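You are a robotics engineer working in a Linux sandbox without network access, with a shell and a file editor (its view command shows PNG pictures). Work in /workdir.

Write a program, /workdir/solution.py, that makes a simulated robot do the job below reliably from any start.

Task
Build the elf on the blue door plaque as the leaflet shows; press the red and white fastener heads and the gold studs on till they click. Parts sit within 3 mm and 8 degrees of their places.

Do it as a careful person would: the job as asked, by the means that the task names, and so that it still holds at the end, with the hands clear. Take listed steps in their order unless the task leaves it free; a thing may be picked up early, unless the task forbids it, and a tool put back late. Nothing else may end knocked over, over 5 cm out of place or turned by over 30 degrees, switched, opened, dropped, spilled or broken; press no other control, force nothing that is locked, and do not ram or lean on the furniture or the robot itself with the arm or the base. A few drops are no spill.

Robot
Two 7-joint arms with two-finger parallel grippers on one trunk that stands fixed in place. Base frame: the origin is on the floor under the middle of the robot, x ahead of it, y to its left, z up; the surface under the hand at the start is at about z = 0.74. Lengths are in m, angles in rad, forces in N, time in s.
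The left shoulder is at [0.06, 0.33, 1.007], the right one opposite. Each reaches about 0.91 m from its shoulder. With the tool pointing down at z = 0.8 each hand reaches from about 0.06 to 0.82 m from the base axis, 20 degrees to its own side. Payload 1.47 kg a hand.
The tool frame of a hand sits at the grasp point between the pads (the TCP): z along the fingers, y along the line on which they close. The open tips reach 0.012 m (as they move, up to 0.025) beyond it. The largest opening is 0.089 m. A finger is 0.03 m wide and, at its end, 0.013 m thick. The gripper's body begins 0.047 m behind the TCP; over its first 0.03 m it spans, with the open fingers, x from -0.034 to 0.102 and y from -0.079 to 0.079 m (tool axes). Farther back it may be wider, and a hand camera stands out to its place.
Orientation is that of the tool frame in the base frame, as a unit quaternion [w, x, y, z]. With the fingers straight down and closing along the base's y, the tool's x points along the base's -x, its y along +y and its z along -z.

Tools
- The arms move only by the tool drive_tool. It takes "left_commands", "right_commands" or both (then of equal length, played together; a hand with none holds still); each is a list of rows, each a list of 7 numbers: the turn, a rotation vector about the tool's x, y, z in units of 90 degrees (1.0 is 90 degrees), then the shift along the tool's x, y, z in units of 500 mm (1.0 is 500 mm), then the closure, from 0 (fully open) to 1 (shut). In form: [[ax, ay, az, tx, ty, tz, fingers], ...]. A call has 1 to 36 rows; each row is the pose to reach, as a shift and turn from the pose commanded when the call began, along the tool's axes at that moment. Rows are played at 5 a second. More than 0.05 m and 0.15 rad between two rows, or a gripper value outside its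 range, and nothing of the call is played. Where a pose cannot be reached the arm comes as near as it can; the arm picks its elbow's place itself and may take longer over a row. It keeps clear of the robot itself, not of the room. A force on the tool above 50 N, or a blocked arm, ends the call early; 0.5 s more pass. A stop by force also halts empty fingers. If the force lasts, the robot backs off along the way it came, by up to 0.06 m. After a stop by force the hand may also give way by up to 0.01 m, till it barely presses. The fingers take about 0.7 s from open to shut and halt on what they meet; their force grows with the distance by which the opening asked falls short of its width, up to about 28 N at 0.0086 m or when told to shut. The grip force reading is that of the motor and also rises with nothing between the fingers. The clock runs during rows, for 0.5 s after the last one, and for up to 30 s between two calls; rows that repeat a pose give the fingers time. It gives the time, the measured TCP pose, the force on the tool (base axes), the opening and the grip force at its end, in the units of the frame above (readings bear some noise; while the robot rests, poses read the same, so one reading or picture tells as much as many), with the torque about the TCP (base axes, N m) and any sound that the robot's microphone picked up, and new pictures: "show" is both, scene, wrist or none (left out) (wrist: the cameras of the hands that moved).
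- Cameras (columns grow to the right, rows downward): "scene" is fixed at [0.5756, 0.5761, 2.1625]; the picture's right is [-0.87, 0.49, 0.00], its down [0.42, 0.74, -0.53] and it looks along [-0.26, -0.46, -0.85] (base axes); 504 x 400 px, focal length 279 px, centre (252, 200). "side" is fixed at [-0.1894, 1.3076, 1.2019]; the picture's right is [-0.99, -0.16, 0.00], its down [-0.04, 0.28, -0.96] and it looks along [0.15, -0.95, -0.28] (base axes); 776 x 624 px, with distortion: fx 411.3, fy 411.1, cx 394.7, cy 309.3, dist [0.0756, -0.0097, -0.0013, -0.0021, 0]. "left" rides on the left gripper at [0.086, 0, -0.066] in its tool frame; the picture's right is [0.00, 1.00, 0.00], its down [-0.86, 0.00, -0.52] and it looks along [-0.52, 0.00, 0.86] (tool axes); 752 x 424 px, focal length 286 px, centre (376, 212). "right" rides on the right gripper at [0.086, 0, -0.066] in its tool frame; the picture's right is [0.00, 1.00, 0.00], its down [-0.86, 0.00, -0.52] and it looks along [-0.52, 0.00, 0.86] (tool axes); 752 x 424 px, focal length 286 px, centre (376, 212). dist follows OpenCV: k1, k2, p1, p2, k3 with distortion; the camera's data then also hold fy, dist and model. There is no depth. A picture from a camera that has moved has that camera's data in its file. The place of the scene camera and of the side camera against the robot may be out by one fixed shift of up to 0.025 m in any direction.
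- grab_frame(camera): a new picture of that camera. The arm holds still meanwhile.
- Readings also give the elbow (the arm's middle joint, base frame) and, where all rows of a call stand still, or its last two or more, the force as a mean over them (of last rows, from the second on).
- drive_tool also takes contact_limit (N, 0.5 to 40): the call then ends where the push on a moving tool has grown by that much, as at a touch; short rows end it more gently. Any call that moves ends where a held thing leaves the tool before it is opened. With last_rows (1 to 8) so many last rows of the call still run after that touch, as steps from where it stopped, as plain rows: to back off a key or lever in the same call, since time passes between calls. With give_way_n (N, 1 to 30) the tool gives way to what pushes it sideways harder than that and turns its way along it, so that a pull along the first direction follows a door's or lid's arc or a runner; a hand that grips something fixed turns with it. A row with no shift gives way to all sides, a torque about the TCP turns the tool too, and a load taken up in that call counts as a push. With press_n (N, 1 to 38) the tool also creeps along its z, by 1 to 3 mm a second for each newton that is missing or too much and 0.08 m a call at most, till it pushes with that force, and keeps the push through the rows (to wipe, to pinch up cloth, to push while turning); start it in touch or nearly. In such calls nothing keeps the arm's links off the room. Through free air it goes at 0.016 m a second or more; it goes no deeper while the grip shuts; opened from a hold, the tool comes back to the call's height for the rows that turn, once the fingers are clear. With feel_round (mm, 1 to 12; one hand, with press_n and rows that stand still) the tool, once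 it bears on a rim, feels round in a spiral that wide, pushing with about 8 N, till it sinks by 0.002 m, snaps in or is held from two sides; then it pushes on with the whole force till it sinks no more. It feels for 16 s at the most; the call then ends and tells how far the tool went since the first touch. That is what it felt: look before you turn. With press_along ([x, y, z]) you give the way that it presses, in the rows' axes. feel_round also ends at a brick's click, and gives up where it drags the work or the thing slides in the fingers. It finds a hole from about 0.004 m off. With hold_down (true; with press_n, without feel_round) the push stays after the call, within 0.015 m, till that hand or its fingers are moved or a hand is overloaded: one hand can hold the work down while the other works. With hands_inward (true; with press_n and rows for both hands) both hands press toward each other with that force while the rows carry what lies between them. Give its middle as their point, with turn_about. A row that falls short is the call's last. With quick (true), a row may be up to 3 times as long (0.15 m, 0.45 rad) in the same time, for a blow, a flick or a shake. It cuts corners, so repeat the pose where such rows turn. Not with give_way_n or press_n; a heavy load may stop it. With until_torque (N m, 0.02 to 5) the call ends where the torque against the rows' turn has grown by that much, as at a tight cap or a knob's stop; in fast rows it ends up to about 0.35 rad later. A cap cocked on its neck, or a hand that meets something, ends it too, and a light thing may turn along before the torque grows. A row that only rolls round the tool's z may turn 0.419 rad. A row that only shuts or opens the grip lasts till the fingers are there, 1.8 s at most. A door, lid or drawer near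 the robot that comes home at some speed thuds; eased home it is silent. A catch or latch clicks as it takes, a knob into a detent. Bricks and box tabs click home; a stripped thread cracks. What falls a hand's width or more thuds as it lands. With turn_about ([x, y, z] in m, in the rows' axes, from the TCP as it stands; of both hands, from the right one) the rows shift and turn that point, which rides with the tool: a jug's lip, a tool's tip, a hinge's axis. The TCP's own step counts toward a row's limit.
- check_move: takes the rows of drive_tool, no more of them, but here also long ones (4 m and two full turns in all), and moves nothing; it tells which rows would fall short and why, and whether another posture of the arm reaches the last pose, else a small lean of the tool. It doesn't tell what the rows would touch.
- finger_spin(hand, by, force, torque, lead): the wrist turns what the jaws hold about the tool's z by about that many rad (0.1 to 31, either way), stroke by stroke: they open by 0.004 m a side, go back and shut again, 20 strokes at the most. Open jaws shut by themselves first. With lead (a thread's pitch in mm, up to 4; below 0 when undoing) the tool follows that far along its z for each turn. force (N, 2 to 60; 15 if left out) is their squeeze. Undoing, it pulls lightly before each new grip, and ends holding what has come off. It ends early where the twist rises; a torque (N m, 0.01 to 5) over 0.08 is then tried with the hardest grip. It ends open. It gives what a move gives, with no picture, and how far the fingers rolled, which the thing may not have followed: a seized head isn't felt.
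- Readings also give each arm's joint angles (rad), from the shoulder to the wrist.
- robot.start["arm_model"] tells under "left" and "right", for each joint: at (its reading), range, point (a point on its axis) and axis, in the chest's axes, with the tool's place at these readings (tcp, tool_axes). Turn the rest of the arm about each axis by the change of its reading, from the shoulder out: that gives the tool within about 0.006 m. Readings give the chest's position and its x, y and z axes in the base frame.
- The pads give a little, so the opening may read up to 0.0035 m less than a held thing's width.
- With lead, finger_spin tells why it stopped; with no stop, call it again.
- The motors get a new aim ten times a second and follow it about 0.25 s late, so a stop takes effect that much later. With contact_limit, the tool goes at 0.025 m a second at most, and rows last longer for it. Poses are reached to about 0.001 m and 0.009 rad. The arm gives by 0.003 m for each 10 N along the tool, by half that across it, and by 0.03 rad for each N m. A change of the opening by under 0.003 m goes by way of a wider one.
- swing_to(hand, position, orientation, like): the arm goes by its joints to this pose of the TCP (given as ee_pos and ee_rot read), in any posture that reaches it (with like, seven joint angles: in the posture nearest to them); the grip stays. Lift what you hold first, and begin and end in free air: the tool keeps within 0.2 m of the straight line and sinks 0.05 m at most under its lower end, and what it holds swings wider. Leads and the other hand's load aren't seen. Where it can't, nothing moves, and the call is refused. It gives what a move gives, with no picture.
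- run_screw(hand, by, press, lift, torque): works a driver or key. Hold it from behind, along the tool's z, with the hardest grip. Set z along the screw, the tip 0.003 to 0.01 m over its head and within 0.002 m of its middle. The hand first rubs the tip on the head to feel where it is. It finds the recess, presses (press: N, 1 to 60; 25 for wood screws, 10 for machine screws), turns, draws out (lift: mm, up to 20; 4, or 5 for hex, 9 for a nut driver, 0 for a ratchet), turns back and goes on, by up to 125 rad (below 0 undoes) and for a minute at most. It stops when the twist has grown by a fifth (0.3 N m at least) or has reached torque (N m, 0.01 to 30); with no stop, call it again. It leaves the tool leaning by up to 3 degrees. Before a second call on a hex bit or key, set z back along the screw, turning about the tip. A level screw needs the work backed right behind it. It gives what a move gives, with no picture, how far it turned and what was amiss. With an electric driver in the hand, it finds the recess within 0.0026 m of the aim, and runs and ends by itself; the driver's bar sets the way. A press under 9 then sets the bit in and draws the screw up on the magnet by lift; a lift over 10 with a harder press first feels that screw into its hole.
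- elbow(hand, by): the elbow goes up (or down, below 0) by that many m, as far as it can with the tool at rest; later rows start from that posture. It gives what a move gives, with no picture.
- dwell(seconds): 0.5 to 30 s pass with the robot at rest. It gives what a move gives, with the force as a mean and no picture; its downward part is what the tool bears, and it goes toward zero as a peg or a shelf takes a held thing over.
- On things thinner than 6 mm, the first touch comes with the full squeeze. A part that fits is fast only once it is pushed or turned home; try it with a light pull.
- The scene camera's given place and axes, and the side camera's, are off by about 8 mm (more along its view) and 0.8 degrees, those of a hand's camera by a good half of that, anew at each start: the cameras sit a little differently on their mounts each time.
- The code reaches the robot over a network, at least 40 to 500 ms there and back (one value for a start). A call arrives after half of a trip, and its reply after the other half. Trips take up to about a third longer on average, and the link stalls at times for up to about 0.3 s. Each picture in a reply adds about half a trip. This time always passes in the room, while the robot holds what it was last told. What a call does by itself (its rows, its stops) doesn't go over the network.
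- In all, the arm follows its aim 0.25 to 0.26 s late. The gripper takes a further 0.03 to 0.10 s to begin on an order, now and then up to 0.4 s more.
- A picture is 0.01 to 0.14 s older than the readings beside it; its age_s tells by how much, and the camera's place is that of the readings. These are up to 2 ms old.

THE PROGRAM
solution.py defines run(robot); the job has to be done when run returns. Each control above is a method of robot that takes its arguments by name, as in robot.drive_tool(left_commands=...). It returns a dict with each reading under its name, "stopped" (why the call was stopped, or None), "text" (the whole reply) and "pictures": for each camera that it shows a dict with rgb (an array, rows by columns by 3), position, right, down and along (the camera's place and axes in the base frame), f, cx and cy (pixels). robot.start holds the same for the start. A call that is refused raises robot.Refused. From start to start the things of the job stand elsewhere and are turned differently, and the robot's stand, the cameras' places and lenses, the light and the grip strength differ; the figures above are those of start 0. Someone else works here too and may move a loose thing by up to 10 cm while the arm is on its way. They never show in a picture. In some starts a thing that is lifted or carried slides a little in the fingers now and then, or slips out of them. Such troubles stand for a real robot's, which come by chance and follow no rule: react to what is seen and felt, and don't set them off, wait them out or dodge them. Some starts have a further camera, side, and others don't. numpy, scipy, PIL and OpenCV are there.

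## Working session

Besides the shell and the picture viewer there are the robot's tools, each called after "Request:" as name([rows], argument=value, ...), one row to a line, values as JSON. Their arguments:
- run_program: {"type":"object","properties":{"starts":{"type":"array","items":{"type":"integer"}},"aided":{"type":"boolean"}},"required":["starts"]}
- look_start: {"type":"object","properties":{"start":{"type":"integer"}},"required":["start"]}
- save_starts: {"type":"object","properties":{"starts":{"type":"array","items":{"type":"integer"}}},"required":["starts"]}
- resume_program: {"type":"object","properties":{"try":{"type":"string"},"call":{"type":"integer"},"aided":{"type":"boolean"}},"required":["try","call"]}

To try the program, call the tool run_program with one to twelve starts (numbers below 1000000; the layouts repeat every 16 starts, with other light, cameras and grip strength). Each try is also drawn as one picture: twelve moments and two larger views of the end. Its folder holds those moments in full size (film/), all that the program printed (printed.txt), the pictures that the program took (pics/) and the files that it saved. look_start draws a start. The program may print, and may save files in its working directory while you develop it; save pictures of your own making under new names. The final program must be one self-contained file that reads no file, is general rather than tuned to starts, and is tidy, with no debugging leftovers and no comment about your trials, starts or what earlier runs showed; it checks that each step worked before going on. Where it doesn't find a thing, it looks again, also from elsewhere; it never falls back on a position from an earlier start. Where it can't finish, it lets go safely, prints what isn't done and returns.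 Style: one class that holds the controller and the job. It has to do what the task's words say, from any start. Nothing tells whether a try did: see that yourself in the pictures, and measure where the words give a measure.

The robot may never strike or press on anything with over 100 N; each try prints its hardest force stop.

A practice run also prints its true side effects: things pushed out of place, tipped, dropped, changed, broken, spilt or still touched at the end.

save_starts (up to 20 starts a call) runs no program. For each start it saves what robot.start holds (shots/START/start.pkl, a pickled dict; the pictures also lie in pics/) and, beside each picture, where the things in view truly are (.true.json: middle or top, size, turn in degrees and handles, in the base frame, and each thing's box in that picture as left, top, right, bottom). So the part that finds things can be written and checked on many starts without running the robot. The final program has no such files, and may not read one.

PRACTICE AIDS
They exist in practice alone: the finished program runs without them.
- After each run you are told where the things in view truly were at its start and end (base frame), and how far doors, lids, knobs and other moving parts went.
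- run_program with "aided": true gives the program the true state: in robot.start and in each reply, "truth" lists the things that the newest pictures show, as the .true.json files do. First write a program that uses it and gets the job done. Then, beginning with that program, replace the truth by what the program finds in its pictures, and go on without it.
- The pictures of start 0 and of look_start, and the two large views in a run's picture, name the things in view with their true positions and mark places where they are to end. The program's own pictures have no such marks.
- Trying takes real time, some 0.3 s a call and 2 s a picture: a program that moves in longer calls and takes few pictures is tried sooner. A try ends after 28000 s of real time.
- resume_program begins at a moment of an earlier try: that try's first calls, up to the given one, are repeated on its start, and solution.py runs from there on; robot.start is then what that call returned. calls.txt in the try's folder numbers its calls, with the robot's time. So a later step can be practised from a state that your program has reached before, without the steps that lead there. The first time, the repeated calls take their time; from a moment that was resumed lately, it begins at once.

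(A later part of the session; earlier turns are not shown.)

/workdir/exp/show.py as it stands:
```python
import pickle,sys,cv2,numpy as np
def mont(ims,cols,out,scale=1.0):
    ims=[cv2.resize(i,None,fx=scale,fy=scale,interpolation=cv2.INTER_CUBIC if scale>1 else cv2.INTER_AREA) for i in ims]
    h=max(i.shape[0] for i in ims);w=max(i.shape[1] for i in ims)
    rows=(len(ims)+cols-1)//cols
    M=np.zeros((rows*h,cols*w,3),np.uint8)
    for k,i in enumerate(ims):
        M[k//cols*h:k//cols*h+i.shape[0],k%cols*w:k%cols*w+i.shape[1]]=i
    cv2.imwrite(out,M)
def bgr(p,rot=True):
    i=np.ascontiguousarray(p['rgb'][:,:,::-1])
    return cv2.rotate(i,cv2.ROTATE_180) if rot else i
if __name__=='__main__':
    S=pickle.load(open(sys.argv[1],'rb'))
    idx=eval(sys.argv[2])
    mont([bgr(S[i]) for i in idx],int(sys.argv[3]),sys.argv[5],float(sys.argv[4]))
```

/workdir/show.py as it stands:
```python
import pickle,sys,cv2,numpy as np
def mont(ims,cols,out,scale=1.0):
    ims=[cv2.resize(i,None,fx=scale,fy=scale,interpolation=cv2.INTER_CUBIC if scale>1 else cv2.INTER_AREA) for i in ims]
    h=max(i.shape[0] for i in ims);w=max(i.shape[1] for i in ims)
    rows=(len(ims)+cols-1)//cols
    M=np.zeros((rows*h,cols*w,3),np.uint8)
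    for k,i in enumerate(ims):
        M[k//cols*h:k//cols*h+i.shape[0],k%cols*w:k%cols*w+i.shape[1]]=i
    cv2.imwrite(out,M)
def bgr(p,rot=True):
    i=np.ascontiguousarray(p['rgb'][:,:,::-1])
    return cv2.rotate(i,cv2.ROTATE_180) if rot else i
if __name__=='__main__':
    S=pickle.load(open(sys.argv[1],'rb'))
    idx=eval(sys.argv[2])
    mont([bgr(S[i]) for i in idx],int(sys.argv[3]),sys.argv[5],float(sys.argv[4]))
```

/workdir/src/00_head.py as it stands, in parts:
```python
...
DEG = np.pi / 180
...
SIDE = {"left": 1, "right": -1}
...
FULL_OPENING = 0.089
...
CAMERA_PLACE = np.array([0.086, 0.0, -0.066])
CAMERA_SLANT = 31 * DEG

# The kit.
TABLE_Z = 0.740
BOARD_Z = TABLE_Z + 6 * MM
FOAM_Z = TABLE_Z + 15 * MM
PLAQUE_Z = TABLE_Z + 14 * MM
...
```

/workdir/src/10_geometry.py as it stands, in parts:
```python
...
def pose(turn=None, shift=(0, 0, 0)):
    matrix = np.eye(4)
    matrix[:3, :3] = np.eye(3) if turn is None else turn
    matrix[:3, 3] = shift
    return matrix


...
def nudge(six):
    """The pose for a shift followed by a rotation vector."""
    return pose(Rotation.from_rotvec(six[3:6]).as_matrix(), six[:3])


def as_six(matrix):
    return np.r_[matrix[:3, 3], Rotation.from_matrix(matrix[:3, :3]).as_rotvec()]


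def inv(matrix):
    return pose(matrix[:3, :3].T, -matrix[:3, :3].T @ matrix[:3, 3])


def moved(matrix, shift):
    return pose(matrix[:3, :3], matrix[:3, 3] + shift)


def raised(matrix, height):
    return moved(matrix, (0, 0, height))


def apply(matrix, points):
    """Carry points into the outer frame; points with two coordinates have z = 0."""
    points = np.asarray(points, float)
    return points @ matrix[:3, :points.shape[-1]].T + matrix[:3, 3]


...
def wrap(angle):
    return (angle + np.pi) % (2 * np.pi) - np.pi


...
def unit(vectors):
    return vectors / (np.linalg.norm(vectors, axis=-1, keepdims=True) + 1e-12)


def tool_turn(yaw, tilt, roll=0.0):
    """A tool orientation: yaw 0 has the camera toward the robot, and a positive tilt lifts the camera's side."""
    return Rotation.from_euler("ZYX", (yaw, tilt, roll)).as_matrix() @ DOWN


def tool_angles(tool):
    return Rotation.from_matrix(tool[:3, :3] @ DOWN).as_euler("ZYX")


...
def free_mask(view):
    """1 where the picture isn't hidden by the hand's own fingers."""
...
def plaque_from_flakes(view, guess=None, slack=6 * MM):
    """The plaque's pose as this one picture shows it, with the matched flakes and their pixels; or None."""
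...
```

```bash
cd /workdir; cat > /tmp/a.py <<'E'
import pickle,numpy as np
st=pickle.load(open('shots/0/start.pkl','rb'))
print(st.keys())
for h in('left','right'):
    m=st['arm_model'][h]; print(h,m.keys() if hasattr(m,'keys') else m)
    for k,v in m.items():
        if k=='joints':
            for j in v: print('  ',j)
        else: print(' ',k,v)
print({k:v for k,v in st['pictures']['left'].items() if k!='rgb'})
for s in range(16):
    st=pickle.load(open(f'shots/{s}/start.pkl','rb')); print(s,st['left_ee_pos'],st['right_ee_pos'],st['left_ee_rot'],st['right_ee_rot'],st['left_joint angles'],st['right_joint angles'],st['chest position'],list(st['pictures']))
E
python3 /tmp/a.py
```

```text
dict_keys(['stopped', 'text', 't', 'left_ee_pos', 'left_ee_rot', 'left_force', 'left_moment', 'left_gripper_width', 'left_gripper_force', 'left_joint angles', 'left_elbow', 'right_ee_pos', 'right_ee_rot', 'right_force', 'right_moment', 'right_gripper_width', 'right_gripper_force', 'right_joint angles', 'right_elbow', 'chest position', 'chest axes', 'pictures', 'arm_model'])
left dict_keys(['at', 'range', 'point', 'axis', 'slides', 'tcp', 'tool_axes'])
  at [1.0657, -0.40614, -0.38903, 2.06001, -0.15132, 1.46171, -2.41955]
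  range [[-3.05433, 3.05433], [-2.02458, 2.05949], [-3.05433, 3.05433], [-0.05236, 3.15905], [-3.05433, 3.05433], [-1.65806, 3.10669], [-3.05433, 3.05433]]
  point [[0.06, 0.33, 0.0], [0.06, 0.33, 0.0], [0.004, 0.4313, 0.2692], [0.043, 0.4019, 0.2884], [0.3124, 0.1801, 0.3272], [0.3124, 0.1801, 0.3272], [0.3695, 0.1298, 0.2302]]
  axis [[0.0, 0.0, -1.0], [0.8752, 0.4838, 0.0], [0.1912, -0.3458, -0.9186], [0.6412, 0.7526, -0.1498], [-0.7458, 0.6571, 0.109], [0.6611, 0.7503, 0.0001], [0.0, -0.0001, 1.0]]
  slides [False, False, False, False, False, False, False]
  tcp [0.3695, 0.1298, 0.0804]
  tool_axes [[-1.0, 0.0002, 0.0], [0.0002, 1.0, 0.0001], [0.0, 0.0001, -1.0]]
right dict_keys(['at', 'range', 'point', 'axis', 'slides', 'tcp', 'tool_axes'])
  at [1.409, -0.52063, -0.84509, 2.15094, -0.38956, 1.36991, -2.42496]
  range [[-3.05433, 3.05433], [-2.02458, 2.05949], [-3.05433, 3.05433], [-0.05236, 3.15905], [-3.05433, 3.05433], [-1.65806, 3.10669], [-3.05433, 3.05433]]
  point [[0.06, -0.33, 0.0], [0.06, -0.33, 0.0], [0.0365, -0.4738, 0.2542], [0.0801, -0.4503, 0.2715], [0.3634, -0.2427, 0.2735], [0.3634, -0.2427, 0.2735], [0.4207, -0.1928, 0.1765]]
  axis [[0.0, 0.0, 1.0], [-0.9869, 0.1611, 0.0], [-0.0802, -0.4909, 0.8675], [-0.5504, 0.7474, 0.3721], [0.739, 0.6435, -0.1994], [-0.6567, 0.7541, -0.0001], [0.0002, 0.0, -1.0]]
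  slides [False, False, False, False, False, False, False]
  tcp [0.4207, -0.1928, 0.0267]
  tool_axes [[-1.0, 0.0001, -0.0002], [0.0001, 1.0, 0.0], [0.0002, 0.0, -1.0]]
{'position': array([0.2836, 0.1296, 1.1529]), 'right': array([0.001, 1.   , 0.   ]), 'down': array([ 0.8567, -0.0009,  0.5158]), 'along': array([ 5.158e-01, -5.000e-04, -8.567e-01]), 'f': 286.0, 'cx': 376.0, 'cy': 212.0, 'age_s': 0.052}
0 [0.3696, 0.1297, 1.0874] [0.4205, -0.193, 1.0337] [0.0, 0.0, 1.0, 0.0] [0.0, 0.0, 1.0, 0.0] [1.066, -0.407, -0.389, 2.059, -0.152, 1.461, -2.419] [1.408, -0.52, -0.845, 2.15, -0.389, 1.37, -2.424] [-0.0001, 0.0, 1.007] ['scene', 'right', 'left', 'side']
1 [0.4028, 0.2277, 1.0383] [0.4344, -0.1601, 1.0594] [0.0, 0.0, 1.0, 0.0] [0.001, 0.001, 1.0, 0.0] [0.644, -0.433, -0.291, 2.236, -0.126, 1.325, -2.733] [1.492, -0.401, -0.883, 2.009, -0.312, 1.405, -2.438] [0.0001, -0.0001, 1.0071] ['scene', 'right', 'left', 'side']
2 [0.4167, 0.2014, 1.0742] [0.432, -0.1663, 1.0629] [0.0, 0.0, 1.0, 0.0] [0.001, 0.001, 1.0, 0.0] [0.661, -0.351, -0.26, 2.073, -0.089, 1.41, -2.71] [1.478, -0.426, -0.869, 2.012, -0.325, 1.421, -2.435] [-0.0001, 0.0002, 1.007] ['scene', 'right', 'left', 'side']
3 [0.3838, 0.0783, 1.0597] [0.388, -0.252, 1.0793] [0.0, 0.0, 1.0, 0.0] [0.0, 0.0, 1.0, 0.0] [0.695, -0.236, -0.03, 2.021, -0.007, 1.354, -2.475] [1.309, -0.731, -0.726, 2.143, -0.459, 1.587, -2.426] [0.0001, -0.0001, 1.007] ['scene', 'right', 'left', 'side']
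4 [0.4328, 0.1637, 1.0607] [0.4358, -0.156, 1.0584] [0.0, 0.0, 1.0, 0.0] [0.001, 0.001, 1.0, 0.0] [0.695, -0.248, -0.241, 2.023, -0.059, 1.36, -2.669] [1.499, -0.387, -0.89, 2.002, -0.304, 1.398, -2.44] [0.0001, 0.0003, 1.0068] ['scene', 'right', 'left', 'side']
5 [0.4125, 0.2097, 1.0287] [0.4331, -0.1638, 1.0646] [0.0, 0.0, 1.0, 0.0] [0.001, 0.001, 1.0, 0.0] [0.663, -0.377, -0.284, 2.222, -0.108, 1.285, -2.714] [1.484, -0.415, -0.873, 2.002, -0.318, 1.422, -2.438] [-0.0001, 0.0, 1.0069] ['scene', 'right', 'left', 'side']
6 [0.4407, 0.1412, 1.0649] [0.4118, -0.211, 1.0205] [0.0, 0.0, 1.0, 0.0] [0.0, 0.0, 1.0, 0.0] [0.845, -0.197, -0.346, 1.957, -0.068, 1.372, -2.623] [1.377, -0.593, -0.838, 2.224, -0.44, 1.363, -2.414] [0.0, 0.0, 1.0072] ['scene', 'right', 'left', 'side']
7 [0.4571, 0.0728, 1.037] [0.492, -0.3183, 0.9987] [0.0, 0.0, 1.0, 0.0] [0.0, 0.0, 1.0, 0.0] [0.506, -0.021, 0.066, 1.864, 0.002, 1.299, -2.567] [1.363, -0.436, -1.162, 2.087, -0.419, 1.265, -2.77] [0.0001, -0.0, 1.0071] ['scene', 'right', 'left', 'side']
8 [0.4808, 0.2325, 1.0072] [0.4413, -0.1398, 1.0396] [0.001, 0.0, 1.0, 0.0] [0.0, 0.0, 1.0, 0.0] [1.6, -0.482, -1.168, 2.066, -0.459, 1.306, -2.536] [1.456, -0.297, -0.873, 2.019, -0.234, 1.323, -2.478] [-0.0001, -0.0002, 1.007] ['scene', 'right', 'left', 'side']
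9 [0.4272, 0.2527, 1.0194] [0.4427, -0.1356, 1.0513] [0.0, 0.0, 1.0, 0.0] [0.0, 0.0, 1.0, 0.0] [1.285, -0.59, -0.862, 2.215, -0.447, 1.361, -2.527] [0.972, -0.192, -0.456, 1.981, -0.086, 1.333, -2.597] [0.0001, -0.0, 1.007] ['scene', 'right', 'left', 'side']
10 [0.3882, 0.2517, 1.0503] [0.4514, -0.1016, 1.0518] [0.001, -0.001, 1.0, 0.0] [0.0, 0.0, 1.0, 0.0] [1.41, -0.824, -0.801, 2.22, -0.557, 1.566, -2.34] [0.529, -0.089, 0.0, 1.897, 0.0, 1.333, -2.613] [-0.0, 0.0, 1.007] ['scene', 'right', 'left', 'side']
11 [0.3765, 0.1082, 1.0683] [0.5328, -0.2832, 0.9857] [0.0, 0.0, 1.0, 0.0] [0.001, 0.001, 1.0, 0.0] [1.058, -0.34, -0.372, 2.068, -0.124, 1.395, -2.416] [1.787, -0.438, -1.497, 1.96, -0.463, 1.25, -2.688] [0.0001, 0.0, 1.0068] ['scene', 'right', 'left', 'side']
12 [0.3891, 0.2505, 1.0882] [0.493, -0.1089, 1.0173] [0.0, 0.0, 1.0, 0.0] [0.0, 0.0, 1.0, 0.0] [1.042, -0.595, -0.576, 2.128, -0.311, 1.534, -2.58] [0.276, 0.03, 0.199, 1.864, -0.007, 1.25, -2.663] [0.0001, -0.0, 1.0069] ['scene', 'right', 'left', 'side']
13 [0.4869, 0.2196, 0.9938] [0.421, -0.1926, 1.0859] [0.001, 0.0, 1.0, 0.0] [0.0, 0.0, 1.0, 0.0] [1.669, -0.443, -1.236, 2.068, -0.44, 1.257, -2.532] [1.424, -0.508, -0.808, 2.002, -0.361, 1.511, -2.436] [-0.0001, 0.0001, 1.007] ['scene', 'right', 'left', 'side']
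14 [0.3864, 0.0634, 1.0575] [0.3837, -0.2587, 1.0887] [0.0, 0.0, 1.0, 0.0] [0.001, 0.001, 1.0, 0.0] [0.581, -0.197, 0.093, 1.991, 0.019, 1.347, -2.473] [1.302, -0.75, -0.71, 2.129, -0.464, 1.621, -2.426] [-0.0001, -0.0001, 1.0069] ['scene', 'right', 'left', 'side']
15 [0.4188, 0.1971, 1.0106] [0.3748, -0.114, 1.0709] [0.0, 0.0, 1.0, 0.0] [0.0, 0.0, 1.0, 0.0] [0.667, -0.332, -0.274, 2.238, -0.094, 1.225, -2.704] [0.833, -0.337, -0.192, 2.075, -0.065, 1.398, -2.48] [-0.0, -0.0001, 1.0069] ['scene', 'right', 'left', 'side']
```

```bash
cd /workdir; cat > exp/ik.py <<'E'
import sys; sys.path.insert(0,'exp')
from lib import *
st=pickle.load(open('shots/0/start.pkl','rb')); M=st['arm_model']
def fk(h,q,elbow=False):
    m=M[h]; T=np.eye(4); pts=[]
    for a,p,x,v in zip(m['at'],m['point'],m['axis'],q):
        pts.append(apply(T,np.array(p))+[0,0,1.007])
        R=Rotation.from_rotvec(unit(np.array(x))*(v-a)).as_matrix(); T=T@pose(R,p-R@p)
    A=np.array(m['tool_axes']).T; U,_,Vt=np.linalg.svd(A)
    T=raised(T@pose(U@Vt,m['tcp']),1.007)
    return (T,pts) if elbow else T
def swivel(h,q):
    T,p=fk(h,q,True); ax=unit(p[5]-p[0]); up=unit(np.array([0,0,1.])-ax*ax[2]); e=p[3]-p[0]
    return np.arctan2(e@np.cross(up,ax)*SIDE[h],e@up)
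def ik(h,T,sw,q0):
    o=least_squares(lambda q:np.r_[as_six(inv(T)@fk(h,q)),.3*(swivel(h,q)-sw)],q0); return o.x,o.cost
if __name__=='__main__':
    for p in((.36,-.45,1.0),(.55,-.3,.8),(.35,-.1,.76),(.7,.1,.76),(.45,-.55,.76),(.5,0,.95)):
      for sw in(0,20,40):
        q,c=ik('right',pose(tool_turn(-2.6,0),p),sw*DEG,[-.6,.5,.8,1.8,-.3,1.3,0]); print(p,sw,q,round(c,5),fk('right',q,True)[1][3])
E
python3 exp/ik.py
```

```text
(0.36, -0.45, 1.0) 0 [-0.38 -0.53 -0.    2.43  0.    1.23 -0.92] 0.0 [-0.03 -0.29  1.29]
(0.36, -0.45, 1.0) 20 [-2.96  0.59  2.69  2.43 -0.26  1.27 -0.67] 0.0 [-0.06 -0.37  1.28]
(0.36, -0.45, 1.0) 40 [-2.56  0.77  2.4   2.4  -0.5   1.38 -0.44] 0.0 [-0.07 -0.46  1.24]
(0.55, -0.3, 0.8) 0 [ 0.06  0.32  0.    2.15 -0.    0.67 -0.48] 0.0 [ 0.2  -0.32  1.27]
(0.55, -0.3, 0.8) 20 [-0.75  0.48  0.84  2.13 -0.52  0.75 -0.11] 0.0 [ 0.21 -0.41  1.25]
(0.55, -0.3, 0.8) 40 [-1.03  0.76  1.19  2.09 -0.9   0.95  0.13] 0.0 [ 0.21 -0.49  1.21]
(0.35, -0.1, 0.76) 0 [ 0.67  0.12  0.    2.61 -0.    0.4   0.13] 0.0 [ 0.13 -0.28  1.29]
(0.35, -0.1, 0.76) 20 [-0.6   0.38  1.17  2.57 -0.73  0.54  0.66] 0.0 [ 0.19 -0.36  1.27]
(0.35, -0.1, 0.76) 40 [-0.78  0.72  1.35  2.52 -1.11  0.8   0.91] 0.0 [ 0.24 -0.44  1.22]
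(0.7, 0.1, 0.76) 0 [ 0.59  1.39  0.03  0.4  -0.03  1.33  0.06] 0.00101 [ 0.31 -0.16  1.01]
(0.7, 0.1, 0.76) 20 [ 0.52  1.4   0.37  0.41 -0.37  1.35  0.12] 0.00102 [ 0.31 -0.17  1.01]
(0.7, 0.1, 0.76) 40 [ 0.46  1.44  0.72  0.4  -0.72  1.39  0.18] 0.00104 [ 0.31 -0.17  1.01]
(0.45, -0.55, 0.76) 0 [-0.51  0.31  0.    2.33 -0.    0.5  -1.06] 0.0 [ 0.18 -0.4   1.27]
(0.45, -0.55, 0.76) 20 [-1.38  0.48  0.84  2.3  -0.64  0.61 -0.6 ] 0.0 [ 0.13 -0.49  1.25]
(0.45, -0.55, 0.76) 40 [-1.68  0.77  1.17  2.25 -1.03  0.85 -0.35] 0.0 [ 0.08 -0.55  1.2 ]
(0.5, 0, 0.95) 0 [ 0.64  0.28  0.    1.74 -0.    1.13  0.1 ] 0.0 [ 0.17 -0.25  1.27]
(0.5, 0, 0.95) 20 [-0.12  0.42  0.91  1.72 -0.35  1.17  0.34] 0.0 [ 0.21 -0.31  1.26]
(0.5, 0, 0.95) 40 [-0.36  0.67  1.3   1.7  -0.67  1.31  0.54] 0.0 [ 0.26 -0.35  1.23]
```

```bash
cd /workdir; cat > src/40_controller.py <<'E'


# ---------------------------------------------------------------- the robot and its job

class Trouble(Exception):
    """A step didn't go as planned and has to be tried anew."""


class ElfBuilder:
    def __init__(self, robot):
        self.robot = robot
        self.reply = robot.start
        self.aim = {hand: self.tool(hand) for hand in SIDE}
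        self.opening = {hand: FULL_OPENING for hand in SIDE}
        self.mount = {hand: np.eye(4) for hand in SIDE}

    # ------------------------------------------------------------ moving

    def tool(self, hand):
        """The tool's measured pose."""
        w, x, y, z = self.reply[hand + "_ee_rot"]
        return pose(Rotation.from_quat((x, y, z, w)).as_matrix(), self.reply[hand + "_ee_pos"])

    def width(self, hand):
        return self.reply[hand + "_gripper_width"]

    def force(self, hand):
        return np.array(self.reply[hand + "_force"])

    def drive(self, hand, poses, opening=None, **options):
        """Play these poses as rows. Tells whether the arm went all the way."""
        if opening is not None:
            self.opening[hand] = opening
        closure = float(np.clip(1 - self.opening[hand] / FULL_OPENING, 0, 1))
        for first in range(0, len(poses), 20):
            batch = poses[first:first + 20]
            rows = [row_for(self.aim[hand], target, closure) for target in batch]
            self.reply = self.robot.drive_tool(**{hand + "_commands": rows}, **options)
            fell_short = bool(self.reply["stopped"]) or "out of reach" in self.reply["text"]
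            self.aim[hand] = self.tool(hand) if fell_short or "press_n" in options else batch[-1]
            if fell_short:
                return False
        return True

    def move(self, hand, *targets, opening=None, step=0.045, rest=1, **options):
        poses = path(hand, (self.aim[hand],) + targets, step)
        return self.drive(hand, poses + poses[-1:] * rest, opening, **options)

    def set_opening(self, hand, opening):
        self.drive(hand, [self.aim[hand]] * 2, opening)

    def park(self, hand):
        """Bring the arm to its own side, in the posture from which it reaches the whole table."""
        ready = pose(tool_turn(SIDE[hand] * READY_YAW, 0), READY_PLACE * (1, SIDE[hand], 1))
        tool = self.aim[hand]
        self.move(hand, raised(tool, np.clip(READY_PLACE[2] - 0.1 - tool[2, 3], 0, None)), ready)
        if abs(np.array(self.reply[hand + "_joint angles"]) - READY_JOINTS).max() > 0.5:
            x, y, z, w = Rotation.from_matrix(ready[:3, :3]).as_quat()
            self.reply = self.robot.swing_to(hand=hand, position=ready[:3, 3].tolist(), orientation=[w, x, y, z],
                                             like=READY_JOINTS.tolist())
            self.aim[hand] = self.tool(hand)

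    # ------------------------------------------------------------ looking

    def view_from(self, hand, picture):
        axes = Rotation.from_matrix(np.stack([picture[name] for name in ("right", "down", "along")], 1)).as_matrix()
        given = pose(axes, picture["position"])
        view = Record(hand=hand, rgb=picture["rgb"].astype(np.float32), f=picture["f"], given=given,
                      centre=np.array([picture["cx"], picture["cy"]]) - 0.5, camera=given @ self.mount[hand],
                      tool=self.tool(hand), opening=self.width(hand))
        view.free = free_mask(view)
        return view

    def look(self, hand):
        return self.view_from(hand, self.robot.grab_frame(camera=hand)["pictures"][hand])
E
cat >> src/10_geometry.py <<'E'
E
cat > src/20_arm.py <<'E'


# ---------------------------------------------------------------- the arms

def unwound_angles(hand, tool):
    """Yaw, tilt and roll, with the yaw inside the range of the wrist's last joint."""
    angles = tool_angles(tool)
    angles[0] = SIDE[hand] * READY_YAW + wrap(angles[0] - SIDE[hand] * READY_YAW)
    return angles


def path(hand, stations, step):
    """Poses in short steps through the stations, the first left out."""
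    poses = []
    for start, end in zip(stations, stations[1:]):
        angles, turn = unwound_angles(hand, start), unwound_angles(hand, end) - unwound_angles(hand, start)
        shift = end[:3, 3] - start[:3, 3]
        count = max(int(np.ceil(max(np.linalg.norm(shift) / step, np.linalg.norm(turn) / 0.13))), 1)
        poses += [pose(tool_turn(*(angles + share * turn)), start[:3, 3] + share * shift)
                  for share in np.arange(1, count + 1) / count]
    return poses


def row_for(start, target, closure):
    six = as_six(inv(start) @ target)
    return [*(six[3:] / (np.pi / 2)).tolist(), *(six[:3] / 0.5).tolist(), closure]


def stretch(hand, tool):
    """The distance from the shoulder to the wrist; the arm is straight at 0.649."""
    along = tool[:3, 2]
    back = SHOULDER * (1, SIDE[hand], 1) - (tool[:3, 3] - 0.247 * along)
    return np.linalg.norm(back - 0.076 * unit(back - along * (back @ along)))


def aim_camera(target, distance, yaw, tilt, off=0.0):
    """The tool pose whose camera sees a point from this distance, by the angle off toward the fingers."""
    turn = tool_turn(yaw, tilt)
    sight = np.array([-np.sin(CAMERA_SLANT - off), 0, np.cos(CAMERA_SLANT - off)])
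    return pose(turn, np.asarray(target) - turn @ (CAMERA_PLACE + distance * sight))
E
python3 - <<'E'
s=open('/workdir/src/00_head.py').read()
s=s.replace("CAMERA_SLANT = 31 * DEG\n","""CAMERA_SLANT = 31 * DEG
SHOULDER = np.array([0.06, 0.33, 1.007])
READY_PLACE = np.array([0.36, 0.45, 1.0])
READY_YAW = 2.7
READY_JOINTS = np.array([-0.38, -0.53, 0.0, 2.43, 0.0, 1.23, -0.82])
""")
open('/workdir/src/00_head.py','w').write(s)
E
cat > build.py <<'E'
"""python3 build.py [experiment.py] -> solution.py"""
import sys,glob
s=''.join(open(f).read() for f in sorted(glob.glob('/workdir/src/*.py')))
for f in sys.argv[1:]: s+='\n\n'+open(f).read()
open('/workdir/solution.py','w').write(s); compile(s,'s','exec'); print(len(s.split('\n')),'lines')
E
cat > exp/dbg.py <<'E'
import pickle, time
np.set_printoptions(precision=2,suppress=True,linewidth=200)
K6=np.array([1e3,1e3,1e3,57.3,57.3,57.3])
def extra(r): return [l for l in r['text'].split('\n') if l and not l.startswith(('t:','left_','right_','chest','truth'))]
class X(ElfBuilder):
    shots=[]
    def snap(s,h,tag=''):
        v=s.look(h); v.tag=tag; w=Record(**vars(v)); w.rgb=v.rgb.astype(np.uint8); w.free=v.free.astype(np.uint8); s.shots.append(w); return v
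    def save(s): pickle.dump(s.shots,open('shots.pkl','wb'))
    def say(s,h,tag=''):
        print(tag,'t%.1f'%s.reply['t'],s.tool(h)[:3,3]*1e3,'err',as_six(s.tool(h))[:3]*1e3-s.aim[h][:3,3]*1e3,Rotation.from_matrix(s.tool(h)[:3,:3]@s.aim[h][:3,:3].T).as_rotvec()*57.3,'F',s.force(h),'w %.1f %.0fN'%(s.width(h)*1e3,s.reply[h+'_gripper_force']),s.reply['stopped'] or '',extra(s.reply)[:3])
E
cat > exp/e1.py <<'E'
def run(robot):
    b=X(robot)
    for h in SIDE:
        b.park(h); print(h,b.reply[h+'_joint angles'],b.reply[h+'_elbow']); b.say(h)
    h='right'
    p=plaque_from_flakes(X(robot).view_from(h,robot.start['pictures'][h])).pose; print(as_six(p)*K6)
    T=pose(tool_turn(-np.pi,0),apply(p,[0,0.0,0.06])); b.move(h,T,opening=0); b.say(h,'at'); print(b.reply[h+'_joint angles'])
    for i in range(3): b.move(h,T); b.say(h,'same')
    for d in (0.0002,0.0005,0.001,0.002,0.005,0.02):
        for ax in range(3):
            T=moved(T,np.eye(3)[ax]*d); b.move(h,T); b.say(h,'d%g ax%d'%(d*1e3,ax))
    for d in (0.02,0.005,0.002,0.0005):
        T=moved(T,-np.ones(3)*d); b.move(h,T,rest=3); b.say(h,'back%g'%(d*1e3))
    for a in(0.3,1,3,-4.3):
        T=T@nudge(np.r_[0,0,0,0,0,a*DEG]); b.move(h,T); b.say(h,'yaw%g'%a)
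    spot=apply(p,[0.0,-0.01,0])
    for op,tilt,lim in((0,0,3),(0,0,1.5),(0.03,0,2),(0.0,30,2),(0.016,30,2),(0,15,2)):
        T=pose(tool_turn(-np.pi,tilt*DEG),[spot[0],spot[1],0.754+0.04]); b.move(h,T,opening=op); 
        b.move(h,raised(T,-0.03),step=0.001,contact_limit=lim); b.say(h,'touch %g %g %g'%(op,tilt,lim))
        b.reply=robot.dwell(seconds=0.6); b.say(h,'  dwell')
        b.move(h,raised(b.aim[h],0.01)); b.say(h,'  up')
    b.park(h); print(b.reply[h+'_joint angles'])
E
python3 build.py exp/dbg.py exp/e1.py
```

```text
730 lines
```

Request:
run_program(starts=[0], aided=true)

```text
start 0: the program ran to its end; ended at 103 s after 61 calls; force stops 0; side effects: none; picture: runs/005_start0/film.png
truly, at the start (base frame, m): door plaque middle [0.552, 0.025, 0.756], turned -90.0 degrees; elf hand middle [0.39, -0.24, 0.749], turned -3.0 degrees; elf boot middle [0.688, -0.406, 0.749], turned 49.0 degrees; elf hand middle [0.528, 0.512, 0.748], turned -119.0 degrees; elf boot middle [0.553, 0.242, 0.753], turned -108.0 degrees; elf sleeve middle [0.416, -0.376, 0.749], turned 162.0 degrees; elf sleeve middle [0.768, 0.02, 0.743], turned -87.0 degrees; elf thigh middle [0.393, 0.332, 0.743], turned 69.0 degrees; elf thigh middle [0.429, 0.458, 0.752], turned -58.0 degrees; elf tunic middle [0.619, -0.233, 0.763], turned -177.0 degrees; elf head middle [0.739, 0.386, 0.757], turned 100.0 degrees; fastener head middle [0.443, -0.328, 0.751], turned 47.0 degrees; fastener head middle [0.36, -0.135, 0.745], turned -31.0 degrees; fastener head middle [0.55, -0.149, 0.751], turned -105.0 degrees; fastener head middle [0.424, -0.123, 0.745], turned 28.0 degrees; fastener head middle [0.454, -0.28, 0.751], turned 144.0 degrees
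truly, at the end (base frame, m): door plaque middle [0.552, 0.025, 0.756], turned -90.0 degrees; elf hand middle [0.39, -0.24, 0.749], turned -3.0 degrees; elf boot middle [0.688, -0.406, 0.749], turned 49.0 degrees; elf hand middle [0.528, 0.512, 0.748], turned -119.0 degrees; elf boot middle [0.553, 0.242, 0.753], turned -108.0 degrees; elf sleeve middle [0.416, -0.376, 0.749], turned 162.0 degrees; elf sleeve middle [0.768, 0.02, 0.743], turned -87.0 degrees; elf thigh middle [0.393, 0.332, 0.743], turned 69.0 degrees; elf thigh middle [0.429, 0.458, 0.752], turned -58.0 degrees; elf tunic middle [0.619, -0.233, 0.763], turned -177.0 degrees; elf head middle [0.739, 0.386, 0.757], turned 100.0 degrees; fastener head middle [0.443, -0.328, 0.751], turned 47.0 degrees; fastener head middle [0.36, -0.135, 0.745], turned -31.0 degrees; fastener head middle [0.55, -0.149, 0.751], turned -105.0 degrees; fastener head middle [0.424, -0.123, 0.745], turned 28.0 degrees; fastener head middle [0.454, -0.28, 0.751], turned 144.0 degrees
 0N  []
  up t77.0 [537.5  25.8 788.5] err [ 0.4  0.6 -0.6] [-0.  0. -0.] F [-0.2 -0.4 -0.6] w 29.9 0N  ["right joints allow a turn about the tool's z of: [2.967, -4.363]"]
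touch 0 30 2 t82.2 [536.   24.5 782.5] err [0. 0. 0.] [0. 0. 0.] F [ 0.5 -0.1  0.4] w 0.0 23N stopped in row 13 (right hand): the force on the tool changed by as much as was asked; the commanded pose now lies on the row's line, as far along as the tool got ["right joints allow a turn about the tool's z of: [2.967, -4.712]", "stopped in row 13 (right hand): the force on the tool changed by as much as was asked; the commanded pose now lies on the row's line, as far along as the tool got"]
  dwell t83.5 [536.   24.4 782.5] err [ 0.  -0.1  0. ] [0. 0. 0.] F [0.3 0.5 0.4] w 0.0 23N  []
  up t84.7 [536.6  23.7 792.4] err [ 0.6 -0.8 -0.1] [ 0.  0. -0.] F [-0.2  0.5  0. ] w 0.0 22N  ["right joints allow a turn about the tool's z of: [2.967, -4.712]"]
touch 0.016 30 2 t89.0 [538.8  23.3 783.4] err [0. 0. 0.] [0. 0. 0.] F [ 0.8  0.  -0.2] w 16.0 0N stopped in row 13 (right hand): the force on the tool changed by as much as was asked; the commanded pose now lies on the row's line, as far along as the tool got ["right joints allow a turn about the tool's z of: [2.967, -4.712]", "stopped in row 13 (right hand): the force on the tool changed by as much as was asked; the commanded pose now lies on the row's line, as far along as the tool got"]
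  dwell t90.3 [538.7  23.5 783.4] err [-0.1  0.2  0. ] [0.11 0.   0.03] F [-0.6  0.4  0.6] w 16.0 0N  []
  up t91.4 [539.6  22.  792.9] err [ 0.8 -1.3 -0.5] [-0.25  0.11  0.05] F [0.1 0.5 0. ] w 16.0 0N  ["right joints allow a turn about the tool's z of: [2.967, -4.712]"]
touch 0 15 2 t96.6 [537.1  24.3 781.4] err [0. 0. 0.] [0. 0. 0.] F [-0.9  0.6  0.3] w 0.0 23N stopped in row 15 (right hand): the force on the tool changed by as much as was asked; the commanded pose now lies on the row's line, as far along as the tool got ["right joints allow a turn about the tool's z of: [2.967, -4.538]", "stopped in row 15 (right hand): the force on the tool changed by as much as was asked; the commanded pose now lies on the row's line, as far along as the tool got"]
  dwell t97.9 [537.1  24.3 781.4] err [0. 0. 0.] [0. 0. 0.] F [-0.1  0.  -1. ] w 0.0 23N  []
  up t99.0 [537.3  24.  792.4] err [ 0.2 -0.3  1. ] [ 0.  0. -0.] F [ 0.5  0.5 -0.2] w 0.0 23N  ["right joints allow a turn about the tool's z of: [2.967, -4.538]"]
[-0.103, -0.538, -0.225, 2.424, -0.122, 1.244, -0.698]
```

```bash
cd /workdir; sed -e 's/\["right joints allow[^"]*"//' -e 's/the force on the tool changed.*/TOUCH/' runs/005_start0/printed.txt | cut -c1-170; ls runs/005_start0
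```

```text
left [-0.38, -0.527, -0.002, 2.435, 0.0, 1.234, -0.829] [-0.0377, 0.2911, 1.2858]
 t7.5 [ 359.8  450.2 1000.1] err [0. 0. 0.] [0. 0. 0.] F [ 0.  -0.3 -0.2] w 89.2 0N  []
right [-0.361, -0.525, -0.014, 2.433, -0.007, 1.234, -0.812] [-0.0365, -0.2955, 1.2852]
 t15.2 [ 360.6 -449.6 1000. ] err [0. 0. 0.] [0. 0. 0.] F [-0.2  0.2 -0.2] w 88.8 0N  []
[547.33  24.2  754.49  -0.34  -0.08 -89.87]
at t19.2 [550.   24.1 816.3] err [ 2.5  -0.38  1.81] [-0.11  0.11  0.23] F [-0.2  0.4  0.2] w 0.0 21N  ]
[0.244, 0.677, 0.475, 1.611, -0.361, 0.944, 0.841]
same t20.3 [550.   23.9 816.3] err [ 2.5  -0.58  1.81] [-0.    0.11  0.23] F [ 0.1 -0.4  0.3] w 0.0 22N  ]
same t21.4 [550.   24.  816.3] err [ 2.5  -0.48  1.81] [-0.    0.11  0.23] F [-0.1 -0.3  0. ] w 0.0 22N  ]
same t22.6 [550.   23.9 816.3] err [ 2.5  -0.58  1.81] [-0.    0.11  0.23] F [-0.5 -1.  -0.6] w 0.0 22N  ]
d0.2 ax0 t23.7 [549.5  23.1 815.4] err [ 1.8  -1.38  0.91] [-0.    0.11  0.23] F [ 0.1  0.2 -0.7] w 0.0 22N  ]
d0.2 ax1 t24.8 [548.7  23.6 815.3] err [ 1.   -1.08  0.81] [-0.    0.11  0.23] F [-0.4  0.7 -0.3] w 0.0 23N  ]
d0.2 ax2 t25.9 [547.6  24.3 815.6] err [-0.1  -0.38  0.91] [-0.    0.11  0.23] F [0.1 0.9 0. ] w 0.0 22N  ]
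d0.5 ax0 t27.0 [547.7  24.3 815.6] err [-0.5  -0.38  0.91] [-0.    0.11  0.23] F [0.6 0.6 0.1] w 0.0 23N  ]
d0.5 ax1 t28.1 [547.7  24.3 815.6] err [-0.5  -0.88  0.91] [-0.    0.11  0.23] F [-0.3  0.1 -1.1] w 0.0 22N  ]
d0.5 ax2 t29.2 [546.8  24.8 815.7] err [-1.4  -0.38  0.51] [-0.    0.11  0.23] F [0.5 0.3 0.4] w 0.0 22N  ]
d1 ax0 t30.4 [548.8  24.2 815.4] err [-0.4  -0.98  0.21] [-0.    0.11  0.23] F [0.8 0.1 0.4] w 0.0 22N  ]
d1 ax1 t31.4 [549.1  25.2 815.7] err [-0.1  -0.98  0.51] [-0.    0.11  0.23] F [ 0.9  0.9 -0.8] w 0.0 22N  ]
d1 ax2 t32.5 [548.6  26.7 816.6] err [-0.6   0.52  0.41] [-0.    0.11  0.23] F [-0.6  0.1  0.4] w 0.0 22N  ]
d2 ax0 t33.6 [551.   26.3 815.6] err [-0.2   0.12 -0.59] [-0.    0.11  0.23] F [-0.6  0.2  0.4] w 0.0 22N  ]
d2 ax1 t34.7 [550.7  27.9 815.6] err [-0.5  -0.28 -0.59] [-0.    0.11  0.23] F [ 0.5 -0.2 -0.2] w 0.0 22N  ]
d2 ax2 t35.9 [549.9  28.7 818.2] err [-1.3   0.52  0.01] [-0.    0.11  0.23] F [ 0.6  0.5 -0.5] w 0.0 22N  ]
d5 ax0 t37.0 [554.9  28.4 818. ] err [-1.3   0.22 -0.19] [-0.    0.11  0.23] F [ 0.   0.3 -0.4] w 0.0 22N  ]
d5 ax1 t38.1 [555.   33.4 818.1] err [-1.2   0.22 -0.09] [-0.    0.11  0.23] F [ 0.  -0.7 -0.5] w 0.0 22N  ]
d5 ax2 t39.2 [555.   33.4 823.1] err [-1.2   0.22 -0.09] [-0.    0.11  0.23] F [-0.3 -0.5  0.1] w 0.0 22N  ]
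d20 ax0 t40.3 [573.5  33.9 821.2] err [-2.7   0.72 -1.99] [-0.    0.11  0.23] F [ 0.   1.5 -0.3] w 0.0 22N  ]
d20 ax1 t41.4 [574.   53.2 821.9] err [-2.2   0.02 -1.29] [-0.    0.11  0.23] F [-0.3 -0.1  0.2] w 0.0 22N  ]
d20 ax2 t42.5 [574.6  53.2 841.9] err [-1.6   0.02 -1.29] [-0.    0.11  0.23] F [-0.4  0.4 -0.1] w 0.0 22N  ]
back20 t44.0 [555.   32.1 822.1] err [-1.2  -1.08 -1.09] [-0.    0.11  0.23] F [-0.5  0.9 -0.3] w 0.0 22N  ]
back5 t45.5 [550.3  28.5 817.7] err [-0.9   0.32 -0.49] [-0.    0.11  0.23] F [-0.3 -0.2 -1. ] w 0.0 22N  ]
back2 t47.0 [547.6  26.5 816.2] err [-1.6   0.32  0.01] [-0.    0.11  0.23] F [ 0.2  0.2 -0.4] w 0.0 22N  ]
back0.5 t48.5 [547.2  25.5 815.3] err [-1.5  -0.18 -0.39] [-0.    0.11  0.23] F [-0.9  0.5  0.4] w 0.0 22N  ]
yaw0.3 t49.6 [548.3  25.1 815.4] err [-0.4  -0.58 -0.29] [ 0.    0.11 -0.04] F [-0.1 -0.2  0.6] w 0.0 22N  ]
yaw1 t50.7 [546.7  24.3 815.9] err [-2.   -1.38  0.21] [0.   0.11 0.04] F [ 0.7 -0.4  0.3] w 0.0 22N  ]
yaw3 t51.9 [547.9  24.9 815.9] err [-0.8  -0.78  0.21] [0.   0.11 0.17] F [-0.7 -1.1 -0.5] w 0.0 22N  ]
yaw-4.3 t53.0 [547.8  25.  815.9] err [-0.9  -0.68  0.21] [-0.    0.11 -0.23] F [-0.1 -0.5 -0.7] w 0.0 22N  ]
touch 0 0 3 t58.6 [535.5  24.2 778. ] err [0. 0. 0.] [0. 0. 0.] F [-0.3  0.1  0.3] w 0.0 22N stopped in row 19 (right hand): TOUCH
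  dwell t59.8 [535.5  24.2 778. ] err [0. 0. 0.] [0. 0. 0.] F [-0.3 -0.3 -0.6] w 0.0 22N  []
  up t61.0 [536.3  23.4 789.5] err [ 0.8 -0.8  1.5] [-0.  0. -0.] F [ 0.1  0.4 -0.4] w 0.0 22N  ]
touch 0 0 1.5 t66.4 [538.   23.3 778.3] err [0. 0. 0.] [0. 0. 0.] F [-0.9  0.3  0.2] w 0.0 22N stopped in row 18 (right hand): TOUCH
  dwell t67.7 [538.1  23.3 778.3] err [0.1 0.  0. ] [0. 0. 0.] F [ 0.5 -0.2 -0.7] w 0.0 22N  []
  up t68.8 [536.7  23.5 789.4] err [-1.3  0.2  1.1] [-0.  0. -0.] F [-0.1  0.7  1. ] w 0.0 22N  ]
touch 0.03 0 2 t74.6 [537.1  25.2 779.1] err [0. 0. 0.] [0. 0. 0.] F [0.4 0.  0.3] w 29.9 0N stopped in row 20 (right hand): TOUCH
  dwell t75.9 [537.2  25.5 779.1] err [0.1 0.3 0. ] [0. 0. 0.] F [-0.6  0.2 -0.2] w 29.9 0N  []
  up t77.0 [537.5  25.8 788.5] err [ 0.4  0.6 -0.6] [-0.  0. -0.] F [-0.2 -0.4 -0.6] w 29.9 0N  ]
touch 0 30 2 t82.2 [536.   24.5 782.5] err [0. 0. 0.] [0. 0. 0.] F [ 0.5 -0.1  0.4] w 0.0 23N stopped in row 13 (right hand): TOUCH
  dwell t83.5 [536.   24.4 782.5] err [ 0.  -0.1  0. ] [0. 0. 0.] F [0.3 0.5 0.4] w 0.0 23N  []
  up t84.7 [536.6  23.7 792.4] err [ 0.6 -0.8 -0.1] [ 0.  0. -0.] F [-0.2  0.5  0. ] w 0.0 22N  ]
touch 0.016 30 2 t89.0 [538.8  23.3 783.4] err [0. 0. 0.] [0. 0. 0.] F [ 0.8  0.  -0.2] w 16.0 0N stopped in row 13 (right hand): TOUCH
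  dwell t90.3 [538.7  23.5 783.4] err [-0.1  0.2  0. ] [0.11 0.   0.03] F [-0.6  0.4  0.6] w 16.0 0N  []
  up t91.4 [539.6  22.  792.9] err [ 0.8 -1.3 -0.5] [-0.25  0.11  0.05] F [0.1 0.5 0. ] w 16.0 0N  ]
touch 0 15 2 t96.6 [537.1  24.3 781.4] err [0. 0. 0.] [0. 0. 0.] F [-0.9  0.6  0.3] w 0.0 23N stopped in row 15 (right hand): TOUCH
  dwell t97.9 [537.1  24.3 781.4] err [0. 0. 0.] [0. 0. 0.] F [-0.1  0.  -1. ] w 0.0 23N  []
  up t99.0 [537.3  24.  792.4] err [ 0.2 -0.3  1. ] [ 0.  0. -0.] F [ 0.5  0.5 -0.2] w 0.0 23N  ]
[-0.103, -0.538, -0.225, 2.424, -0.122, 1.244, -0.698]
calls.txt
film
film.png
pics
printed.txt
solution.py
```

```bash
cd /workdir; python3 - <<'E'
s=open('exp/dbg.py').read()
s=s.replace("('t:','left_','right_','chest','truth')","('t:','left_','right_','chest','truth','right joints','left joints')").replace("extra(s.reply)[:3])","[l for l in extra(s.reply) if l!=s.reply['stopped']][:3])").replace("s.reply['stopped'] or ''","(s.reply['stopped'] or '')[:70]")
open('exp/dbg.py','w').write(s)
E
cat > exp/e2.py <<'E'
def run(robot):
    b=X(robot); h='right'; b.park('left'); b.park(h)
    T=pose(tool_turn(-np.pi,0),[.55,0,.85]); b.move(h,T,opening=0); out={}
    def rec(name,poses,**kw):
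        e=[]
        for P in poses:
            b.move(h,P,**kw); e.append(np.r_[b.tool(h)[:3,3]-P[:3,3],b.reply['t']/1e3]*1e3)
        out[name]=np.array(e); print(name); print(np.array(e).T.round(1))
    rec('AB1',[raised(T,0.001*(i%2)) for i in range(1,41)])
    rec('AB10',[raised(T,0.01*(i%2)) for i in range(1,41)])
    rec('AB10lim',[raised(T,0.01*(i%2)) for i in range(1,31)],contact_limit=5)
    rec('tiny',[raised(T,0.00002*(i%2)) for i in range(1,21)])
    rec('AB10give',[raised(T,0.01*(i%2)) for i in range(1,21)],give_way_n=5)
    rec('AB10rest5',[raised(T,0.01*(i%2)) for i in range(1,21)],rest=6)
    rec('AB10rest0',[raised(T,0.01*(i%2)) for i in range(1,21)],rest=0)
    e=[]
    for i in range(10): b.set_opening(h,0.02*(i%2)); e.append((b.tool(h)[:3,3]-T[:3,3])*1e3)
    print(np.array(e).T)
    pickle.dump(out,open('noise.pkl','wb'))
E
python3 build.py exp/dbg.py exp/e2.py
```

```text
727 lines
```

Request:
run_program(starts=[0])

```text
start 0: the program ran to its end; ended at 265 s after 207 calls; force stops 0; side effects: none; picture: runs/006_start0/film.png
truly, at the start (base frame, m): door plaque middle [0.552, 0.025, 0.756], turned -90.0 degrees; elf hand middle [0.39, -0.24, 0.749], turned -3.0 degrees; elf boot middle [0.688, -0.406, 0.749], turned 49.0 degrees; elf hand middle [0.528, 0.512, 0.748], turned -119.0 degrees; elf boot middle [0.553, 0.242, 0.753], turned -108.0 degrees; elf sleeve middle [0.416, -0.376, 0.749], turned 162.0 degrees; elf sleeve middle [0.768, 0.02, 0.743], turned -87.0 degrees; elf thigh middle [0.393, 0.332, 0.743], turned 69.0 degrees; elf thigh middle [0.429, 0.458, 0.752], turned -58.0 degrees; elf tunic middle [0.619, -0.233, 0.763], turned -177.0 degrees; elf head middle [0.739, 0.386, 0.757],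 turned 100.0 degrees; fastener head middle [0.443, -0.328, 0.751], turned 47.0 degrees; fastener head middle [0.36, -0.135, 0.745], turned -31.0 degrees; fastener head middle [0.55, -0.149, 0.751], turned -105.0 degrees; fastener head middle [0.424, -0.123, 0.745], turned 28.0 degrees; fastener head middle [0.454, -0.28, 0.751], turned 144.0 degrees
truly, at the end (base frame, m): door plaque middle [0.552, 0.025, 0.756], turned -90.0 degrees; elf hand middle [0.39, -0.24, 0.749], turned -3.0 degrees; elf boot middle [0.688, -0.406, 0.749], turned 49.0 degrees; elf hand middle [0.528, 0.512, 0.748], turned -119.0 degrees; elf boot middle [0.553, 0.242, 0.753], turned -108.0 degrees; elf sleeve middle [0.416, -0.376, 0.749], turned 162.0 degrees; elf sleeve middle [0.768, 0.02, 0.743], turned -87.0 degrees; elf thigh middle [0.393, 0.332, 0.743], turned 69.0 degrees; elf thigh middle [0.429, 0.458, 0.752], turned -58.0 degrees; elf tunic middle [0.619, -0.233, 0.763], turned -177.0 degrees; elf head middle [0.739, 0.386, 0.757], turned 100.0 degrees; fastener head middle [0.443, -0.328, 0.751], turned 47.0 degrees; fastener head middle [0.36, -0.135, 0.745], turned -31.0 degrees; fastener head middle [0.55, -0.149, 0.751], turned -105.0 degrees; fastener head middle [0.424, -0.123, 0.745], turned 28.0 degrees; fastener head middle [0.454, -0.28, 0.751], turned 144.0 degrees
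 0.4   0.1  -0.7  -1.   -0.5  -0.5  -0.5  -0.5  -0.3  -0.9  -0.8  -1.   -0.4  -1.9  -1.4  -0.1   0.8   0.2  -1.3  -0.5  -1.5   0.1  -0.6  -0.5  -0.4]
 [108.3 109.7 111.  112.3 113.6 114.9 116.2 117.5 118.8 120.2 121.5 122.8 124.1 125.5 126.8 128.1 129.4 130.7 132.  133.3 134.6 135.9 137.2 138.5 139.8 141.2 142.4 143.7 145.  146.3]]
tiny
[[ -2.   -2.   -2.   -2.   -2.   -2.   -2.   -2.   -2.   -2.   -2.   -2.   -2.   -2.   -2.   -2.   -2.   -2.   -2.   -2. ]
 [ -0.8  -0.8  -0.8  -0.8  -0.8  -0.8  -0.8  -0.8  -0.8  -0.8  -0.8  -0.8  -0.8  -0.8  -0.8  -0.8  -0.8  -0.8  -0.8  -0.8]
 [ -0.2  -0.2  -0.2  -0.2  -0.2  -0.2  -0.2  -0.2  -0.2  -0.2  -0.2  -0.2  -0.2  -0.2  -0.2  -0.2  -0.2  -0.2  -0.2  -0.2]
 [147.4 148.6 149.7 150.8 151.8 153.  154.1 155.2 156.3 157.4 158.5 159.6 160.7 161.8 162.9 164.  165.1 166.2 167.3 168.4]]
AB10give
[[ -1.5  -2.1  -2.1  -1.7  -1.7  -1.9  -1.9  -1.9  -1.6  -1.7  -1.7  -2.1  -1.8  -2.   -1.8  -1.4  -1.8  -1.7  -1.4  -1.8]
 [ -1.7  -1.   -1.2  -1.3  -1.2  -1.3  -1.3  -1.6  -0.8  -1.4  -1.   -1.6  -0.9  -1.4  -1.6  -1.3  -1.6  -1.3  -1.4  -1.4]
 [ -0.3  -0.2  -0.5  -0.6  -0.3  -0.5  -0.4  -0.1  -0.6  -0.3  -0.5  -0.3  -0.4  -0.4  -0.5  -0.2  -0.2   0.2   0.1  -0.6]
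 [169.5 170.6 171.7 172.8 173.9 175.  176.1 177.2 178.3 179.4 180.5 181.6 182.7 183.8 184.9 186.  187.1 188.2 189.3 190.4]]
AB10rest5
[[ -1.5  -1.7  -1.8  -1.7  -1.4  -1.8  -2.4  -1.7  -1.2  -1.6  -1.6  -1.5  -1.7  -2.1  -2.4  -1.6  -1.6  -1.7  -1.8  -2. ]
 [ -1.   -0.9  -0.4  -0.5  -1.1  -1.9  -0.9  -1.5  -2.6  -3.2  -2.1  -2.4  -2.5  -2.   -1.7  -2.7  -2.6  -2.5  -3.5  -2.8]
 [ -0.2   0.2  -0.2   0.1  -0.3  -0.4   0.4  -0.1  -0.2   0.5   0.2  -0.2   0.    0.    0.3   0.7   0.1  -0.1  -0.6   1.1]
 [192.7 194.8 196.9 199.  201.1 203.2 205.3 207.4 209.5 211.6 213.8 215.9 218.  220.1 222.2 224.3 226.4 228.5 230.6 232.7]]
AB10rest0
[[ -2.   -2.9  -1.2  -0.7  -0.9  -1.2  -1.8  -2.3  -2.5  -3.9  -3.7  -3.   -3.   -1.7  -1.3  -1.4  -1.   -2.   -2.   -1.9]
 [ -2.4  -2.3  -2.   -0.6  -2.2  -1.1  -2.   -2.5  -3.1  -2.5  -2.9  -1.5  -1.7  -1.5  -1.7  -2.2  -1.   -1.   -0.7  -0.4]
 [ -0.2  -0.2   0.1  -0.3  -0.5  -0.2  -0.1   0.7   1.5  -0.4   1.    0.5  -0.2  -0.1  -0.4  -0.5  -0.7  -0.3  -0.6   1. ]
 [233.6 234.5 235.4 236.3 237.2 238.1 239.  239.9 240.8 241.7 242.6 243.5 244.4 245.3 246.5 247.4 248.3 249.2 250.1 251. ]]
[[-2.1 -2.  -2.  -2.  -2.  -2.  -2.  -2.  -2.  -2. ]
 [-0.6 -0.6 -0.6 -0.6 -0.6 -0.6 -0.6 -0.6 -0.6 -0.6]
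 [ 0.1  0.2  0.2  0.2  0.2  0.2  0.2  0.2  0.2  0.2]]
```

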